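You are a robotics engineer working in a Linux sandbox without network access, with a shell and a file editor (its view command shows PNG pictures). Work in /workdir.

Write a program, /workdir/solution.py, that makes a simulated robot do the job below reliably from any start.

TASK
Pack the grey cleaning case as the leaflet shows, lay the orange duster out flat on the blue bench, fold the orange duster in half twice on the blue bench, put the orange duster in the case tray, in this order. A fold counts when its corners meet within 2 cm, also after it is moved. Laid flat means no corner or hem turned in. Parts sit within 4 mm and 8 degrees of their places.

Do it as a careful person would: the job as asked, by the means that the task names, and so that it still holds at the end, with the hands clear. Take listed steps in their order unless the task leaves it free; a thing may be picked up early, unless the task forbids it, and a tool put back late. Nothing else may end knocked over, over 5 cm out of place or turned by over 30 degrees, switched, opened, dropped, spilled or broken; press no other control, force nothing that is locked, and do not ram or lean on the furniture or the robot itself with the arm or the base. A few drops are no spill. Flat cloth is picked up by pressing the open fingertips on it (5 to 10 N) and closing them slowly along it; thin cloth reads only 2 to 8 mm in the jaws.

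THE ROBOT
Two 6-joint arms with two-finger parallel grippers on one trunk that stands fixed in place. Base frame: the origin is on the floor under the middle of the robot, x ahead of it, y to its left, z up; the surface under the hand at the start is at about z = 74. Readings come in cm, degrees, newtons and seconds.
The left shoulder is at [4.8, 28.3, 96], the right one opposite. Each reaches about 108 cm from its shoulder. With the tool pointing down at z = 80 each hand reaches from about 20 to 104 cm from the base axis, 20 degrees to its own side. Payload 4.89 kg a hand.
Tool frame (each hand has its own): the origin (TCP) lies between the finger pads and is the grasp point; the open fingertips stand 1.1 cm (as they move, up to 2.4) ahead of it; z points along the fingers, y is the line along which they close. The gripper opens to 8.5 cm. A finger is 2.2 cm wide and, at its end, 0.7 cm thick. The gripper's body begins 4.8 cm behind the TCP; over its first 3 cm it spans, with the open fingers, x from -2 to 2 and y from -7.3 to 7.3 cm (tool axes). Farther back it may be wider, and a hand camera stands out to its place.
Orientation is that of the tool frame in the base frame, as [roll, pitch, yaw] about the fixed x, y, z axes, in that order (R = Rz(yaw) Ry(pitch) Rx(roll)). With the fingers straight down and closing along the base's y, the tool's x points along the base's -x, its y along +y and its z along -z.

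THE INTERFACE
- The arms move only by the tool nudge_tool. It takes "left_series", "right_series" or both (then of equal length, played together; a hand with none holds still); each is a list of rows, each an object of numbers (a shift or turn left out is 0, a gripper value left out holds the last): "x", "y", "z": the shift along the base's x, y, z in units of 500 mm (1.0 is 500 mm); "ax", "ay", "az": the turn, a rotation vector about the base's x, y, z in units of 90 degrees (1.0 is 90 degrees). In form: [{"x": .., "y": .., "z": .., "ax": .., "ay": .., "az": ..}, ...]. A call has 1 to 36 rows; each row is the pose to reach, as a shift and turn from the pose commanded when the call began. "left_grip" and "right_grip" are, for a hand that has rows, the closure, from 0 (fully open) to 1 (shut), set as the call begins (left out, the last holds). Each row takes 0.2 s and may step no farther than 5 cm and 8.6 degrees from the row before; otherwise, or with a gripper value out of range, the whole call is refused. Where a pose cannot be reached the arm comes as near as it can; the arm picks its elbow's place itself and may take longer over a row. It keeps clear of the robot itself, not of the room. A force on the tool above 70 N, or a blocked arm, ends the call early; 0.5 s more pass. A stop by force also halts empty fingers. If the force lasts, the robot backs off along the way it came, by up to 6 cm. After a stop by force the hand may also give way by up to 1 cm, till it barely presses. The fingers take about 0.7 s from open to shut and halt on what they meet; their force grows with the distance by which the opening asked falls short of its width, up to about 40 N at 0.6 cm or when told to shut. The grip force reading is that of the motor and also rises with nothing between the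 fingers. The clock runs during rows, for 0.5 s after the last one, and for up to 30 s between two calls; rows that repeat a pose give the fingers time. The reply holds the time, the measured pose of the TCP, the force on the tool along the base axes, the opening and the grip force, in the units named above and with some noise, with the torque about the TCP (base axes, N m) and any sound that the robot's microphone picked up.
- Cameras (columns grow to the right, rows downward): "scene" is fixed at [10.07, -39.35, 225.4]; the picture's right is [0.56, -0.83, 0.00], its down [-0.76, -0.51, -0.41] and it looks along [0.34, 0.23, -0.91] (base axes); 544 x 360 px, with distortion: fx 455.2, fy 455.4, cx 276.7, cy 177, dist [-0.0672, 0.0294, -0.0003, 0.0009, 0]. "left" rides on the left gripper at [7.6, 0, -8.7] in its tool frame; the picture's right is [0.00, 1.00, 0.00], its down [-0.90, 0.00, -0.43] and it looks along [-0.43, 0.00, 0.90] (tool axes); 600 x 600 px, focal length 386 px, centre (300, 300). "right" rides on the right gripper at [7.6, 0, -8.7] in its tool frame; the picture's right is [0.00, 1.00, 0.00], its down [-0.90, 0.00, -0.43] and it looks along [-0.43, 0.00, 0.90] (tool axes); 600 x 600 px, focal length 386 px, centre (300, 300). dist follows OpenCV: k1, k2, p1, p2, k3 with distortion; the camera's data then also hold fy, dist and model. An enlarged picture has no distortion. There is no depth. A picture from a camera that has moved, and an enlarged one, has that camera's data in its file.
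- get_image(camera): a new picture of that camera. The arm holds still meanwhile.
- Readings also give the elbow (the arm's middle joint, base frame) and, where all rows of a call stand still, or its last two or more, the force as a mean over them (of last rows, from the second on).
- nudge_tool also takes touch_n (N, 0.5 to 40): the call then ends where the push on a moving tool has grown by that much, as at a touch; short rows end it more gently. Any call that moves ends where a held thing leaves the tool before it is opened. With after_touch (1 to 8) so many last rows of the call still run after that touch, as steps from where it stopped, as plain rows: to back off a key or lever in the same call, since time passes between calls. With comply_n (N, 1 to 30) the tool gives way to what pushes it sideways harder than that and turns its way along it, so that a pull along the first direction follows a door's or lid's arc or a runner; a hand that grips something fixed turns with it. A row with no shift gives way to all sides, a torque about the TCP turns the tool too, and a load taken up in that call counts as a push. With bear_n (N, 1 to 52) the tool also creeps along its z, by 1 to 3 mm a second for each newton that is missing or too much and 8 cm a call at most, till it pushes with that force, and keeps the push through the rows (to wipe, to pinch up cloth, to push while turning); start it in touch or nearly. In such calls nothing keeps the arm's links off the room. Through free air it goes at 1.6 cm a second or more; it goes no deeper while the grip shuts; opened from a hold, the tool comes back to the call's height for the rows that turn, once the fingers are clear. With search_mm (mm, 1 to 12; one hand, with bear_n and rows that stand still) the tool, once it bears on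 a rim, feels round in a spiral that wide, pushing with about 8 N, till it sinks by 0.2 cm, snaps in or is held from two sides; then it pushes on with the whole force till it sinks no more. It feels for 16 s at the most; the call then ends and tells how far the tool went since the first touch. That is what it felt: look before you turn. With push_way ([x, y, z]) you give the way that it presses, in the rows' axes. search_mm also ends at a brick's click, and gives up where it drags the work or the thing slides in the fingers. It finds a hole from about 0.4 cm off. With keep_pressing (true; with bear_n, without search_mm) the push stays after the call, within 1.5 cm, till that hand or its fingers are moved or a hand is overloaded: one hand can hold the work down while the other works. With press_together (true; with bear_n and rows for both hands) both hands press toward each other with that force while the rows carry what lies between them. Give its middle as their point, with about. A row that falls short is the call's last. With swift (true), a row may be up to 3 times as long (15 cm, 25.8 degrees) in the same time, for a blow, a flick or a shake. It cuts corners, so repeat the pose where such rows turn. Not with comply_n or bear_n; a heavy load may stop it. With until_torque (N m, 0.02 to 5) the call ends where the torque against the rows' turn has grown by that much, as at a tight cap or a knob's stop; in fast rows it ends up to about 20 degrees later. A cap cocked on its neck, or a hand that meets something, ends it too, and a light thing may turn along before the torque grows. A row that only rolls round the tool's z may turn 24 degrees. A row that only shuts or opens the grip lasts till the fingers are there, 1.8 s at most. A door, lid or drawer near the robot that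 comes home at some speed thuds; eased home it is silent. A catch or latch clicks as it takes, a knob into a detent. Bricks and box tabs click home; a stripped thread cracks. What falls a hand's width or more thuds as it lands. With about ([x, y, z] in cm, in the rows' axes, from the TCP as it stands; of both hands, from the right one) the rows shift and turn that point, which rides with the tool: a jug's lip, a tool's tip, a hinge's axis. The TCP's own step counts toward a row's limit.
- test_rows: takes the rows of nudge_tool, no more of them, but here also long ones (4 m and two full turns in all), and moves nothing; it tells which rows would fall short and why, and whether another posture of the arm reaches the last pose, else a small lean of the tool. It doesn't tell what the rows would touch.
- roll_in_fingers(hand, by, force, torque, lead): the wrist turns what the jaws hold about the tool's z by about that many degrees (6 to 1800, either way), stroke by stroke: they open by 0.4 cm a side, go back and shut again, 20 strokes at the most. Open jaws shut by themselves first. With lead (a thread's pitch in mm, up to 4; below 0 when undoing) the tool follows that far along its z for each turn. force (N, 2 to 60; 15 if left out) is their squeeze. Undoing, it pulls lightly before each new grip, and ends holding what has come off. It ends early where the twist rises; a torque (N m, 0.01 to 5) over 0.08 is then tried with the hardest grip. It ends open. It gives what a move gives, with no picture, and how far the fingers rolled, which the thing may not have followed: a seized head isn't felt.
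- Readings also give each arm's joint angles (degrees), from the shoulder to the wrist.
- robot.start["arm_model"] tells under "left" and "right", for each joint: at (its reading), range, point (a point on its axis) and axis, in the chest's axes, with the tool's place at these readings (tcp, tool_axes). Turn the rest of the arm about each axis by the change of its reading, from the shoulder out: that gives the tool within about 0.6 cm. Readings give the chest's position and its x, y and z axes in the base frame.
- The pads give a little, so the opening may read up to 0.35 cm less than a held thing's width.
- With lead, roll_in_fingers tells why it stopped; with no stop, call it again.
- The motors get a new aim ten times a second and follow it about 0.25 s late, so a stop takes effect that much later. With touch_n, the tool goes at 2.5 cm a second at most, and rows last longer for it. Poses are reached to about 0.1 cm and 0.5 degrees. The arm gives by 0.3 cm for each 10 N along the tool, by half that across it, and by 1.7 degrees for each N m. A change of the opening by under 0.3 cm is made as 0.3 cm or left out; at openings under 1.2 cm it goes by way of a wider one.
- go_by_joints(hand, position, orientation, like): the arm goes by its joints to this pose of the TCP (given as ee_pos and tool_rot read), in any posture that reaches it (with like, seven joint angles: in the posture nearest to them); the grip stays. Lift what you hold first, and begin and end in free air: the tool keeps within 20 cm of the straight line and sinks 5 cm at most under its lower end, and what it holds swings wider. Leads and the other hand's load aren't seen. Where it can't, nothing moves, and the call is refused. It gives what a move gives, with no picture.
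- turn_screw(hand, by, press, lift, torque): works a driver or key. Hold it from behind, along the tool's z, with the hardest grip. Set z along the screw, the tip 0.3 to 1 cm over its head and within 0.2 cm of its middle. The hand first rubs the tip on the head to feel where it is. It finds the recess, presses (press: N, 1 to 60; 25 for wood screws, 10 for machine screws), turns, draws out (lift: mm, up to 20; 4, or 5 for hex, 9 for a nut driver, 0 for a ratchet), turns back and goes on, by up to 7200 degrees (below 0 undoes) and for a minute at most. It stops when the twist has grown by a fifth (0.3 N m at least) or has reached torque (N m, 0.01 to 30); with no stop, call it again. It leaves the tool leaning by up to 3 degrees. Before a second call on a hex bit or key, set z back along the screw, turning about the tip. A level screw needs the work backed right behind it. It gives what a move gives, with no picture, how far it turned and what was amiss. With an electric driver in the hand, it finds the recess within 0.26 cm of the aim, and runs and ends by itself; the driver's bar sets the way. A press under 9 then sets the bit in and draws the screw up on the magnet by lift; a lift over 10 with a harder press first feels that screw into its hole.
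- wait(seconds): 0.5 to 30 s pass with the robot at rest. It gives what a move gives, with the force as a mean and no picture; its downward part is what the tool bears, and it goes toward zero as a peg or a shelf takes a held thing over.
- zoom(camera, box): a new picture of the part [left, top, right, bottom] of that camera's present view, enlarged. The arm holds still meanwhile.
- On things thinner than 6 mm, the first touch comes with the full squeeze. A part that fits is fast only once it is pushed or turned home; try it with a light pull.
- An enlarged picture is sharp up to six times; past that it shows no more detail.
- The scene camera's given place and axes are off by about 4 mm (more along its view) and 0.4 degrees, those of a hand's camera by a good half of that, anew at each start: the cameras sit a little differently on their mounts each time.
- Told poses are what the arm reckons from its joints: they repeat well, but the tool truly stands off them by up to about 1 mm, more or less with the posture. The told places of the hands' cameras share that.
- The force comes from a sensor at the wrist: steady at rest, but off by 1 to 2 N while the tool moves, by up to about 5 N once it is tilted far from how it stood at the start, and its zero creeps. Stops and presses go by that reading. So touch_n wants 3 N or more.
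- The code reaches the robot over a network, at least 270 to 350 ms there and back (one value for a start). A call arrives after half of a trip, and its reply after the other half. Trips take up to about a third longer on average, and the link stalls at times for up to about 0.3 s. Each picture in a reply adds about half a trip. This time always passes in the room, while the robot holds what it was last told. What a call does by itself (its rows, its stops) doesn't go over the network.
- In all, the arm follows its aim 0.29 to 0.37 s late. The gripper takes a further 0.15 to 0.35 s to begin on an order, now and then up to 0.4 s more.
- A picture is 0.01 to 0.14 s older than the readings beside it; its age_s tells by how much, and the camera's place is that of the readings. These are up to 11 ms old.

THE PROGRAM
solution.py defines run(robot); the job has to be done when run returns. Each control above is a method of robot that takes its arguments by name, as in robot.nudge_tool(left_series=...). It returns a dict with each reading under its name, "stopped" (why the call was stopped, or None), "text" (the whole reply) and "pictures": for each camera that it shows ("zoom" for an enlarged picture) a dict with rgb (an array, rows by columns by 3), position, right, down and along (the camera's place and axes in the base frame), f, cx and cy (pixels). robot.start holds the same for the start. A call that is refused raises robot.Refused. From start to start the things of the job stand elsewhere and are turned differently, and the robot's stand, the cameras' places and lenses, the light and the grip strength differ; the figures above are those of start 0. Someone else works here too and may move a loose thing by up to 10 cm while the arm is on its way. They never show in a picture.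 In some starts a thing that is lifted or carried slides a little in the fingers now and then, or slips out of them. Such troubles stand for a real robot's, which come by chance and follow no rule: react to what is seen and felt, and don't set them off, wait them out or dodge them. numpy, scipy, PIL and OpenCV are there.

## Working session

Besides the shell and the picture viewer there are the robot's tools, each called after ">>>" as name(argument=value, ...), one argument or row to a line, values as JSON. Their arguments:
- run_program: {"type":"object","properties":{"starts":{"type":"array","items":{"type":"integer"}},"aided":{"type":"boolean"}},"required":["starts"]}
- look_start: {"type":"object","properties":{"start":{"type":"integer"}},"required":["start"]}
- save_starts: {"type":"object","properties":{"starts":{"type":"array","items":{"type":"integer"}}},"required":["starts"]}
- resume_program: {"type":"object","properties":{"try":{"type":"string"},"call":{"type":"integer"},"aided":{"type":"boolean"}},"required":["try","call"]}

Start 0 reads:
clock: 0.0
left_ee_pos: [55.14, 24.27, 107.9]
left_tool_rot: [180.0, 0.0, -180.0]
left_force: [0.0, 0.0, 0.0]
left_wrist_torque: [0.0, 0.0, 0.0]
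left_finger_gap: 8.52
left_gripper_force: 0.0
left_joint angles: [5.0, 2.4, 0.0, 96.9, 99.3, 90.0, 5.0]
left_elbow: [7.7, 41.1, 138.51]
right_ee_pos: [58.66, -21.7, 107.43]
right_tool_rot: [-180.0, 0.1, 180.0]
right_force: [0.0, 0.0, 0.0]
right_wrist_torque: [0.0, 0.0, 0.0]
right_finger_gap: 8.52
right_gripper_force: 0.0
right_joint angles: [7.3, 8.3, 0.0, 91.2, 99.5, 90.0, 7.3]
right_elbow: [12.01, -40.49, 138.11]
chest position: [0.02, 0.01, 95.99]
chest axes: [[1.0, 0.0, 0.0], [0.0, 1.0, 0.0], [0.0, 0.0, 1.0]]
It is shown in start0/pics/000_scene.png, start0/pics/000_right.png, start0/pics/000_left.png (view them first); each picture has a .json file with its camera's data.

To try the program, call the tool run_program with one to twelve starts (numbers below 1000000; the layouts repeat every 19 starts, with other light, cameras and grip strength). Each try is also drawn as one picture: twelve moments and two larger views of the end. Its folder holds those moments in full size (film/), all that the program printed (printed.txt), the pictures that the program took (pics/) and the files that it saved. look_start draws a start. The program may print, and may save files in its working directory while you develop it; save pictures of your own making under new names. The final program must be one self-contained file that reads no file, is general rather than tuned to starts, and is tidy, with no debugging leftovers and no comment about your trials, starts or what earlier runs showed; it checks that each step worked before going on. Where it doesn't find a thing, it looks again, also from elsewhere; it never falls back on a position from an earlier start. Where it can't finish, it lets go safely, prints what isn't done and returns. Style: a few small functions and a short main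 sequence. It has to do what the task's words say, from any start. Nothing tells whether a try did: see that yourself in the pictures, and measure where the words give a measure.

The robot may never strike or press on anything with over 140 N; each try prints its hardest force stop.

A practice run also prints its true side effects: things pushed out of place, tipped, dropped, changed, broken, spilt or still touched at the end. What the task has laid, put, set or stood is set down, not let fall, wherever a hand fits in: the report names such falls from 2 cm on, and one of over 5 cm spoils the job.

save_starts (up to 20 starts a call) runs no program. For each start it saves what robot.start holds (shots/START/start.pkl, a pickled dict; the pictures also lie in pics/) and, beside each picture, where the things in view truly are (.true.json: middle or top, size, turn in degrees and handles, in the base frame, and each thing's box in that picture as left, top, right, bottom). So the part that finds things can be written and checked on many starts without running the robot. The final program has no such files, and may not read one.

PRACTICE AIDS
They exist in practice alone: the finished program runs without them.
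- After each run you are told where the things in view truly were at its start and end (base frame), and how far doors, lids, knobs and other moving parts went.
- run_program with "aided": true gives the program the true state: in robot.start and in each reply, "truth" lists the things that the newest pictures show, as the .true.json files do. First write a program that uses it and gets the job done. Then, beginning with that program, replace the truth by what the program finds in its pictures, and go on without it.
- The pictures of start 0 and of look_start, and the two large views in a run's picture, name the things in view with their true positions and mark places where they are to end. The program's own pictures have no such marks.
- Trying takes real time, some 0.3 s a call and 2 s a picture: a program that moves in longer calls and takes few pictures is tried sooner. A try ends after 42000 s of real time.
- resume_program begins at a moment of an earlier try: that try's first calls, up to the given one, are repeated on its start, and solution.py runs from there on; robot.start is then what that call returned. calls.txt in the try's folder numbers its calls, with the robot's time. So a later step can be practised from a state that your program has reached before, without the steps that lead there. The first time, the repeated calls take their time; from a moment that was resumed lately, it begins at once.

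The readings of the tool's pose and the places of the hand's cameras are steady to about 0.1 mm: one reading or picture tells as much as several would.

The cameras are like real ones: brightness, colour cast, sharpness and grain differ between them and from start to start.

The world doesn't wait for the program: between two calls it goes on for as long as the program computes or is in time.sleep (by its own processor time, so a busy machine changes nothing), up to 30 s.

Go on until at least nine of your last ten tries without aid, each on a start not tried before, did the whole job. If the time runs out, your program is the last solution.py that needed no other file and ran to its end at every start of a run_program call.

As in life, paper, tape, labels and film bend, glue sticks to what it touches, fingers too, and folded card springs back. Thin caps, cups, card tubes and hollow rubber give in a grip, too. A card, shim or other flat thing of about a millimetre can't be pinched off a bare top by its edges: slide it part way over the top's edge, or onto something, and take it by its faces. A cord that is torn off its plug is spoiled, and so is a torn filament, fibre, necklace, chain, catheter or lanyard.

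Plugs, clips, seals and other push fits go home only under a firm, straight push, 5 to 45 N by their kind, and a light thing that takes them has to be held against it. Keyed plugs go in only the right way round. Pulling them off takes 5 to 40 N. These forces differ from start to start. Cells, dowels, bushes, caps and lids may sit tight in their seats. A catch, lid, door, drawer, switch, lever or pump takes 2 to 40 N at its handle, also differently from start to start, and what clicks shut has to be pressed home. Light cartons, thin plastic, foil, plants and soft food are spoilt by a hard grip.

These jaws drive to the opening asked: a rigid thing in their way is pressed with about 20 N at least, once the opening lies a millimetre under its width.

```bash
cd /workdir; ls -laR . | head -50; cat start0/pics/*.json; nproc; free -g; python3 -c "import cv2, scipy, numpy; print(cv2.__version__, scipy.__version__, numpy.__version__)"; python3 --version
```

```text
.:
total 16
drwxr-xr-x  4 agent agent 4096 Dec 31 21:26 .
drwxr-xr-x 22 root  root  4096 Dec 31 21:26 ..
drwxr-xr-x  2 agent agent 4096 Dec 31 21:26 pics
drwxr-xr-x  3 agent agent 4096 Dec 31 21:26 start0

./pics:
total 8
drwxr-xr-x 2 agent agent 4096 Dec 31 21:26 .
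drwxr-xr-x 4 agent agent 4096 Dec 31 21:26 ..

./start0:
total 12
drwxr-xr-x 3 agent agent 4096 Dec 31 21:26 .
drwxr-xr-x 4 agent agent 4096 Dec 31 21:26 ..
drwxr-xr-x 2 agent agent 4096 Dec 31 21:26 pics

./start0/pics:
total 1228
drwxr-xr-x 2 agent agent   4096 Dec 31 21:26 .
drwxr-xr-x 3 agent agent   4096 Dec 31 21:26 ..
-rw-r--r-- 1 agent agent    194 Jan  1  1970 000_left.json
-rw-r--r-- 1 agent agent 493800 Jan  1  1970 000_left.png
-rw-r--r-- 1 agent agent    189 Jan  1  1970 000_right.json
-rw-r--r-- 1 agent agent 462870 Jan  1  1970 000_right.png
-rw-r--r-- 1 agent agent    273 Jan  1  1970 000_scene.json
-rw-r--r-- 1 agent agent 270726 Jan  1  1970 000_scene.png
{"position": [47.57, 24.21, 116.52], "right": [0.0001, 1.0, -0.0006], "down": [0.9023, 0.0001, 0.4312], "along": [0.4312, -0.0006, -0.9023], "f": 386.3, "cx": 300.0, "cy": 300.0, "age_s": 0.017}{"position": [51.1, -21.7, 116.15], "right": [0.0005, 1.0, 0.0003], "down": [0.9019, -0.0005, 0.4319], "along": [0.4319, 0.0, -0.9019], "f": 386.3, "cx": 300.0, "cy": 300.0, "age_s": 0.043}{"position": [10.07, -39.35, 225.4], "right": [0.5621, -0.8271, 0.0], "down": [-0.7551, -0.5132, -0.408], "along": [0.3374, 0.2293, -0.913], "f": 455.2, "cx": 276.7, "cy": 177.0, "fy": 455.4, "dist": [-0.0672, 0.0294, -0.0003, 0.0009, 0], "model": "radial", "age_s": 0.051}2
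               total        used        free      shared  buff/cache   available
Mem:               3           0           3           0           0           3
Swap:              0           0           0
4.12.0 1.16.1 2.3.5
Python 3.13.15
```

View /workdir/start0/pics/000_scene.png

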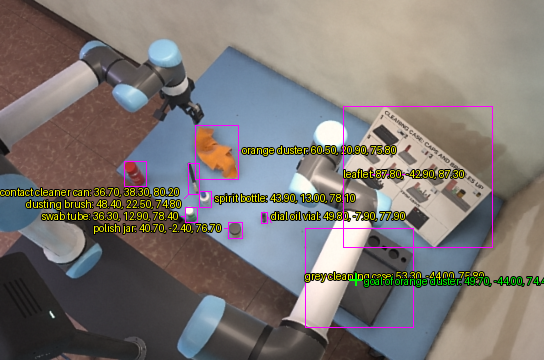

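View /workdir/start0/pics/000_right.png

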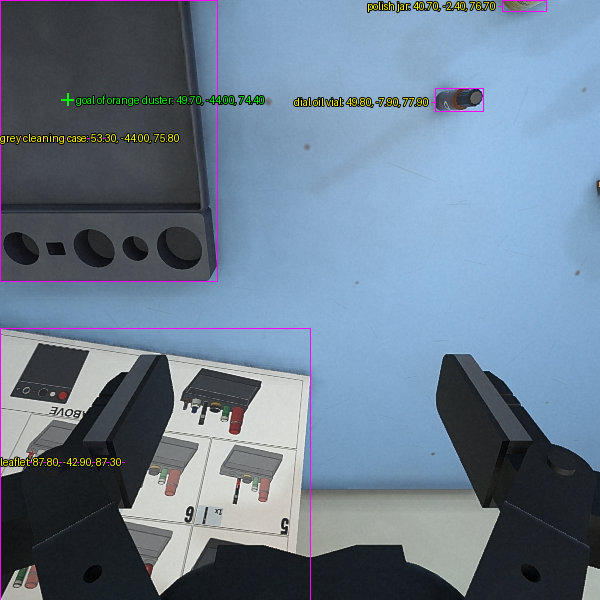

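View /workdir/start0/pics/000_left.png

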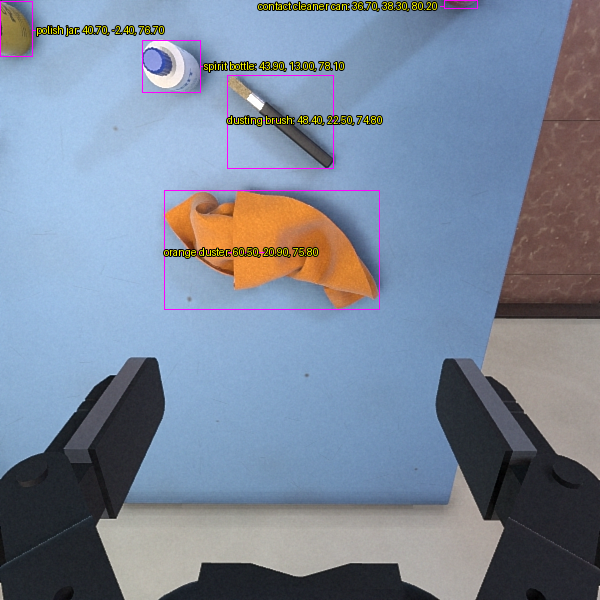

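>>> save_starts(
  starts=[0,1,2,3,4,5,6,7,8,9,10,11,12,13,14,15,16,17,18],
)

```text
shots/0: start.pkl, pics/000_scene.true.json, pics/000_right.true.json, pics/000_left.true.json
shots/1: start.pkl, pics/000_scene.true.json, pics/000_right.true.json, pics/000_left.true.json
shots/2: start.pkl, pics/000_scene.true.json, pics/000_right.true.json, pics/000_left.true.json
shots/3: start.pkl, pics/000_scene.true.json, pics/000_right.true.json, pics/000_left.true.json
shots/4: start.pkl, pics/000_scene.true.json, pics/000_right.true.json, pics/000_left.true.json
shots/5: start.pkl, pics/000_scene.true.json, pics/000_right.true.json, pics/000_left.true.json
shots/6: start.pkl, pics/000_scene.true.json, pics/000_right.true.json, pics/000_left.true.json
shots/7: start.pkl, pics/000_scene.true.json, pics/000_right.true.json, pics/000_left.true.json
shots/8: start.pkl, pics/000_scene.true.json, pics/000_right.true.json, pics/000_left.true.json
shots/9: start.pkl, pics/000_scene.true.json, pics/000_right.true.json, pics/000_left.true.json
shots/10: start.pkl, pics/000_scene.true.json, pics/000_right.true.json, pics/000_left.true.json
shots/11: start.pkl, pics/000_scene.true.json, pics/000_right.true.json, pics/000_left.true.json
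shots/12: start.pkl, pics/000_scene.true.json, pics/000_right.true.json, pics/000_left.true.json
shots/13: start.pkl, pics/000_scene.true.json, pics/000_right.true.json, pics/000_left.true.json
shots/14: start.pkl, pics/000_scene.true.json, pics/000_right.true.json, pics/000_left.true.json
shots/15: start.pkl, pics/000_scene.true.json, pics/000_right.true.json, pics/000_left.true.json
shots/16: start.pkl, pics/000_scene.true.json, pics/000_right.true.json, pics/000_left.true.json
shots/17: start.pkl, pics/000_scene.true.json, pics/000_right.true.json, pics/000_left.true.json
shots/18: start.pkl, pics/000_scene.true.json, pics/000_right.true.json, pics/000_left.true.json
```

```bash
cd /workdir; ls -la shots/0 shots/0/pics; cat shots/0/pics/000_scene.true.json; echo; python3 -c "
import pickle
s=pickle.load(open('shots/0/start.pkl','rb'))
for k,v in s.items():
    if k=='pictures':
        for c,p in v.items(): print(c,{a:(b if a!='rgb' else b.shape) for a,b in p.items()})
    else: print(k,repr(v))
"
```

```text
shots/0:
total 2700
drwxr-xr-x  3 agent agent    4096 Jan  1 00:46 .
drwxr-xr-x 21 agent agent    4096 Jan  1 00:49 ..
drwxr-xr-x  2 agent agent    4096 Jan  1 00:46 pics
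-rw-r--r--  1 agent agent 2752239 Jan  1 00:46 start.pkl

shots/0/pics:
total 1276
drwxr-xr-x 2 agent agent   4096 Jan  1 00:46 .
drwxr-xr-x 3 agent agent   4096 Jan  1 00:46 ..
-rw-r--r-- 1 agent agent    194 Jan  1  1970 000_left.json
-rw-r--r-- 1 agent agent 521924 Jan  1  1970 000_left.png
-rw-r--r-- 1 agent agent   1707 Jan  1  1970 000_left.true.json
-rw-r--r-- 1 agent agent    189 Jan  1  1970 000_right.json
-rw-r--r-- 1 agent agent 479018 Jan  1  1970 000_right.png
-rw-r--r-- 1 agent agent   1681 Jan  1  1970 000_right.true.json
-rw-r--r-- 1 agent agent    273 Jan  1  1970 000_scene.json
-rw-r--r-- 1 agent agent 268145 Jan  1  1970 000_scene.png
-rw-r--r-- 1 agent agent   1836 Jan  1  1970 000_scene.true.json
{"time_s": 0.0, "things": [{"name": "contact cleaner can", "centre": [36.7, 38.3, 80.2], "size": [4.5, 4.5, 12.5], "yaw": 99.0, "tilt": 0, "foot_top_z": [74.0, 86.5], "box": [124, 161, 146, 186]}, {"name": "swab tube", "centre": [36.3, 12.9, 78.4], "size": [2.7, 2.7, 8.8], "yaw": 127.0, "tilt": 0, "foot_top_z": [74.0, 82.8], "box": [185, 207, 197, 222]}, {"name": "polish jar", "centre": [40.7, -2.4, 76.7], "size": [4.2, 4.2, 5.5], "yaw": -133.0, "tilt": 0, "foot_top_z": [74.0, 79.5], "box": [228, 222, 242, 238]}, {"name": "dusting brush", "centre": [48.4, 22.5, 74.8], "size": [1.7, 1.2, 12.2], "yaw": -128.0, "tilt": 90, "foot_top_z": [73.9, 75.7], "box": [188, 163, 199, 194]}, {"name": "spirit bottle", "centre": [43.9, 13.0, 78.1], "size": [3.4, 3.4, 8.2], "yaw": -72.0, "tilt": 0, "foot_top_z": [74.0, 82.2], "box": [199, 191, 211, 207]}, {"name": "dial oil vial", "centre": [49.8, -7.9, 77.9], "size": [1.7, 1.7, 7.8], "yaw": -105.0, "tilt": 0, "foot_top_z": [74.0, 81.8], "box": [261, 212, 267, 223]}, {"name": "orange duster", "centre": [60.5, 20.9, 75.8], "corners":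 [[55.3, 13.0, 74.1], [58.6, 10.0, 74.9], [68.5, 30.1, 74.2], [64.9, 32.6, 76.1]], "top_z": 79.0, "own_corners": [[56.3, 20.9, 74.1], [57.4, 9.4, 74.7], [54.6, 17.8, 76.2], [69.0, 28.7, 74.1]], "lies_open": 0.22, "box": [195, 125, 238, 179]}, {"name": "blue bench", "top": [69.8, -13.5, 74.0], "size": [122.0, 68.0], "yaw": -90.0}, {"name": "case tray", "top": [49.7, -44.0, 74.4], "size": [24.2, 20.0], "yaw": -90.0}, {"name": "grey cleaning case", "centre": [53.3, -44.0, 75.8], "size": [25.0, 28.0, 3.6], "yaw": -90.0, "tilt": 0, "foot_top_z": [74.0, 77.6], "box": [305, 228, 413, 327]}, {"name": "leaflet", "centre": [87.8, -42.9, 87.3], "size": [42.0, 19.3, 26.5], "yaw": -101.0, "tilt": 0, "foot_top_z": [74.0, 100.5], "box": [343, 106, 492, 247]}]}
stopped None
text 'clock: 0.0\nleft_ee_pos: [55.14, 24.27, 107.9]\nleft_tool_rot: [180.0, 0.0, -180.0]\nleft_force: [0.0, 0.0, 0.0]\nleft_wrist_torque: [0.0, 0.0, 0.0]\nleft_finger_gap: 8.52\nleft_gripper_force: 0.0\nleft_joint angles: [5.0, 2.4, 0.0, 96.9, 99.3, 90.0, 5.0]\nleft_elbow: [7.7, 41.1, 138.51]\nright_ee_pos: [58.66, -21.7, 107.43]\nright_tool_rot: [-180.0, 0.1, 180.0]\nright_force: [0.0, 0.0, 0.0]\nright_wrist_torque: [0.0, 0.0, 0.0]\nright_finger_gap: 8.52\nright_gripper_force: 0.0\nright_joint angles: [7.3, 8.3, 0.0, 91.2, 99.5, 90.0, 7.3]\nright_elbow: [12.01, -40.49, 138.11]\nchest position: [0.02, 0.01, 95.99]\nchest axes: [[1.0, 0.0, 0.0], [0.0, 1.0, 0.0], [0.0, 0.0, 1.0]]'
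clock 0.0
left_ee_pos [55.14, 24.27, 107.9]
left_tool_rot [180.0, 0.0, -180.0]
left_force [0.0, 0.0, 0.0]
left_wrist_torque [0.0, 0.0, 0.0]
left_finger_gap 8.52
left_gripper_force 0.0
left_joint angles [5.0, 2.4, 0.0, 96.9, 99.3, 90.0, 5.0]
left_elbow [7.7, 41.1, 138.51]
right_ee_pos [58.66, -21.7, 107.43]
right_tool_rot [-180.0, 0.1, 180.0]
right_force [0.0, 0.0, 0.0]
right_wrist_torque [0.0, 0.0, 0.0]
right_finger_gap 8.52
right_gripper_force 0.0
right_joint angles [7.3, 8.3, 0.0, 91.2, 99.5, 90.0, 7.3]
right_elbow [12.01, -40.49, 138.11]
chest position [0.02, 0.01, 95.99]
chest axes [[1.0, 0.0, 0.0], [0.0, 1.0, 0.0], [0.0, 0.0, 1.0]]
scene {'position': array([ 10.07, -39.35, 225.4 ]), 'right': array([ 0.5621, -0.8271,  0.    ]), 'down': array([-0.7551, -0.5132, -0.408 ]), 'along': array([ 0.3374,  0.2293, -0.913 ]), 'f': 455.2, 'cx': 276.7, 'cy': 177.0, 'fy': 455.4, 'dist': array([-0.0672,  0.0294, -0.0003,  0.0009,  0.    ]), 'model': 'radial', 'age_s': 0.051, 'rgb': (360, 544, 3)}
right {'position': array([ 51.1 , -21.7 , 116.15]), 'right': array([5.e-04, 1.e+00, 3.e-04]), 'down': array([ 9.019e-01, -5.000e-04,  4.319e-01]), 'along': array([ 0.4319,  0.    , -0.9019]), 'f': 386.3, 'cx': 300.0, 'cy': 300.0, 'age_s': 0.043, 'rgb': (600, 600, 3)}
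left {'position': array([ 47.57,  24.21, 116.52]), 'right': array([ 1.e-04,  1.e+00, -6.e-04]), 'down': array([9.023e-01, 1.000e-04, 4.312e-01]), 'along': array([ 4.312e-01, -6.000e-04, -9.023e-01]), 'f': 386.3, 'cx': 300.0, 'cy': 300.0, 'age_s': 0.017, 'rgb': (600, 600, 3)}
arm_model {'left': {'at': [4.97, 2.44, 0.0, 96.88, 99.32, 89.97, 4.98], 'range': [[-170.0, 170.0], [-95.0, 112.0], [0.0, 0.0], [2.0, 164.0], [-66.0, 273.0], [-170.0, 170.0], [-175.0, 175.0]], 'point': [[6.0, 42.0, 0.0], [4.81, 28.25, 0.0], [4.81, 28.25, 0.0], [7.74, 41.15, 42.46], [46.28, 37.8, 36.12], [45.18, 25.15, 36.12], [55.14, 24.28, 26.12]], 'axis': [[0.0, 0.0, -1.0], [0.0866, 0.9962, 0.0], [0.0, 0.0, 0.0], [0.0866, 0.9962, 0.0], [-0.0866, -0.9962, 0.0], [0.9962, -0.0866, 0.0], [0.0, 0.0004, 1.0]], 'slides': [False, False, False, False, False, False, False], 'tcp': [55.14, 24.27, 11.91], 'tool_axes': [[-1.0, -0.0003, 0.0], [-0.0003, 1.0, -0.0004], [0.0, -0.0004, -1.0]]}, 'right': {'at': [7.33, 8.27, 0.0, 91.16, 99.49, 89.99, 7.34], 'range': [[-170.0, 170.0], [-95.0, 112.0], [0.0, 0.0], [2.0, 164.0], [-66.0, 273.0], [-170.0, 170.0], [-175.0, 175.0]], 'point': [[6.0, -42.0, 0.0], [4.24, -28.31, 0.0], [4.24, -28.31, 0.0], [11.97, -40.53, 42.06], [50.33, -35.59, 35.64], [48.71, -22.99, 35.64], [58.64, -21.71, 25.65]], 'axis': [[0.0, 0.0, 1.0], [-0.1276, 0.9918, 0.0], [0.0, 0.0, 0.0], [-0.1276, 0.9918, 0.0], [0.1276, -0.9918, 0.0], [-0.9918, -0.1276, -0.0012], [0.0012, 0.0003, -1.0]], 'slides': [False, False, False, False, False, False, False], 'tcp': [58.65, -21.71, 11.45], 'tool_axes': [[-1.0, 0.0001, -0.0012], [0.0001, 1.0, 0.0003], [0.0012, 0.0003, -1.0]]}}
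```

```bash
cd /workdir; mkdir -p view; python3 -c "
import pickle, numpy as np, cv2
ims=[]
for i in range(19):
    s=pickle.load(open(f'shots/{i}/start.pkl','rb'))
    im=s['pictures']['scene']['rgb'][:,:,::-1].copy()
    cv2.putText(im,str(i),(5,25),0,0.9,(0,255,255),2)
    ims.append(im)
    print(i, im.shape, s['pictures']['scene']['position'], s['pictures']['scene']['along'], s['left_ee_pos'], s['right_ee_pos'], s['chest position'])
ims.append(np.zeros_like(ims[0]));ims.append(np.zeros_like(ims[0]))
cv2.imwrite('view/a.png',np.vstack([np.hstack(ims[i:i+3]) for i in range(0,9,3)]))
cv2.imwrite('view/b.png',np.vstack([np.hstack(ims[i:i+3]) for i in range(9,21,3)]))
"
```

```text
0 (360, 544, 3) [ 10.07 -39.35 225.4 ] [ 0.3374  0.2293 -0.913 ] [55.14, 24.27, 107.9] [58.66, -21.7, 107.43] [0.02, 0.01, 95.99]
1 (360, 544, 3) [ 26.65 -22.45 184.65] [ 0.3301  0.2732 -0.9035] [56.19, 47.16, 100.07] [55.36, -9.04, 99.49] [-0.01, 0.01, 96.01]
2 (360, 544, 3) [-12.44  80.43 117.99] [ 0.6336 -0.7049 -0.319 ] [59.98, 45.41, 98.41] [60.49, -14.52, 104.81] [-0.01, 0.0, 95.99]
3 (360, 544, 3) [ -2.17  65.44 131.41] [ 0.6673 -0.5757 -0.4726] [64.72, 39.09, 104.26] [64.21, -22.19, 108.88] [0.0, 0.01, 95.98]
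4 (360, 544, 3) [ 14.16  97.55 115.39] [ 0.3616 -0.8762 -0.3187] [54.31, 47.99, 107.86] [55.55, -7.58, 107.21] [-0.01, 0.0, 96.0]
5 (360, 544, 3) [  9.26 122.04 130.71] [ 0.3966 -0.8476 -0.3525] [60.88, 42.08, 102.13] [60.03, -15.35, 105.92] [-0.01, 0.01, 96.0]
6 (360, 544, 3) [ 22.06 -41.89 168.8 ] [ 0.475   0.3879 -0.7899] [61.98, 30.45, 98.56] [59.95, -10.74, 100.45] [-0.01, -0.0, 96.0]
7 (360, 544, 3) [  7.45   4.66 216.68] [ 0.4069 -0.0277 -0.9131] [64.75, 33.76, 105.76] [52.89, -18.58, 103.64] [-0.01, -0.01, 95.99]
8 (360, 544, 3) [ 35.09 -16.23 182.97] [ 0.4214  0.1883 -0.8871] [51.7, 34.77, 106.27] [53.87, -15.4, 108.26] [0.01, -0.0, 96.01]
9 (360, 544, 3) [-63.41  61.68 144.96] [ 0.8161 -0.4161 -0.401 ] [50.71, 23.85, 107.87] [53.56, -16.61, 102.86] [0.0, -0.0, 95.99]
10 (360, 544, 3) [ 20.89  -5.04 222.98] [ 0.3066  0.1063 -0.9459] [64.27, 37.28, 105.22] [62.37, -8.07, 102.51] [-0.0, 0.0, 96.0]
11 (360, 544, 3) [ -6.75  61.32 115.46] [ 0.7641 -0.5837 -0.2748] [58.82, 28.3, 99.64] [62.43, -23.62, 103.54] [-0.0, -0.01, 95.98]
12 (360, 544, 3) [ 21.83 -44.57 220.38] [ 0.2787  0.2716 -0.9212] [49.2, 26.85, 108.94] [61.07, -16.85, 102.06] [0.01, 0.0, 96.02]
13 (360, 544, 3) [ -0.84  -1.03 150.19] [ 0.644  -0.0853 -0.7603] [63.1, 31.42, 101.48] [53.68, -16.22, 108.19] [0.01, 0.01, 96.0]
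14 (360, 544, 3) [  8.43 -40.9  176.08] [ 0.4876  0.4161 -0.7675] [56.58, 48.28, 102.55] [55.74, -5.98, 109.15] [-0.0, -0.01, 96.01]
15 (360, 544, 3) [ 15.14  -9.71 220.04] [ 4.157e-01  4.000e-04 -9.095e-01] [57.02, 32.82, 102.42] [64.21, -25.23, 108.2] [-0.01, 0.01, 95.97]
16 (360, 544, 3) [  7.5   74.82 142.74] [ 0.4787 -0.6181 -0.6235] [60.02, 44.16, 108.55] [53.91, -15.32, 104.21] [-0.02, -0.01, 95.99]
17 (360, 544, 3) [-8.8000e-01 -3.0000e-02  1.5003e+02] [ 0.6344 -0.0026 -0.773 ] [60.86, 44.13, 98.66] [53.08, -18.04, 100.92] [-0.0, 0.01, 96.01]
18 (360, 544, 3) [ -3.74  81.51 182.82] [ 0.4487 -0.5572 -0.6987] [57.4, 31.06, 106.23] [60.09, -14.07, 108.9] [-0.0, -0.0, 96.0]
```

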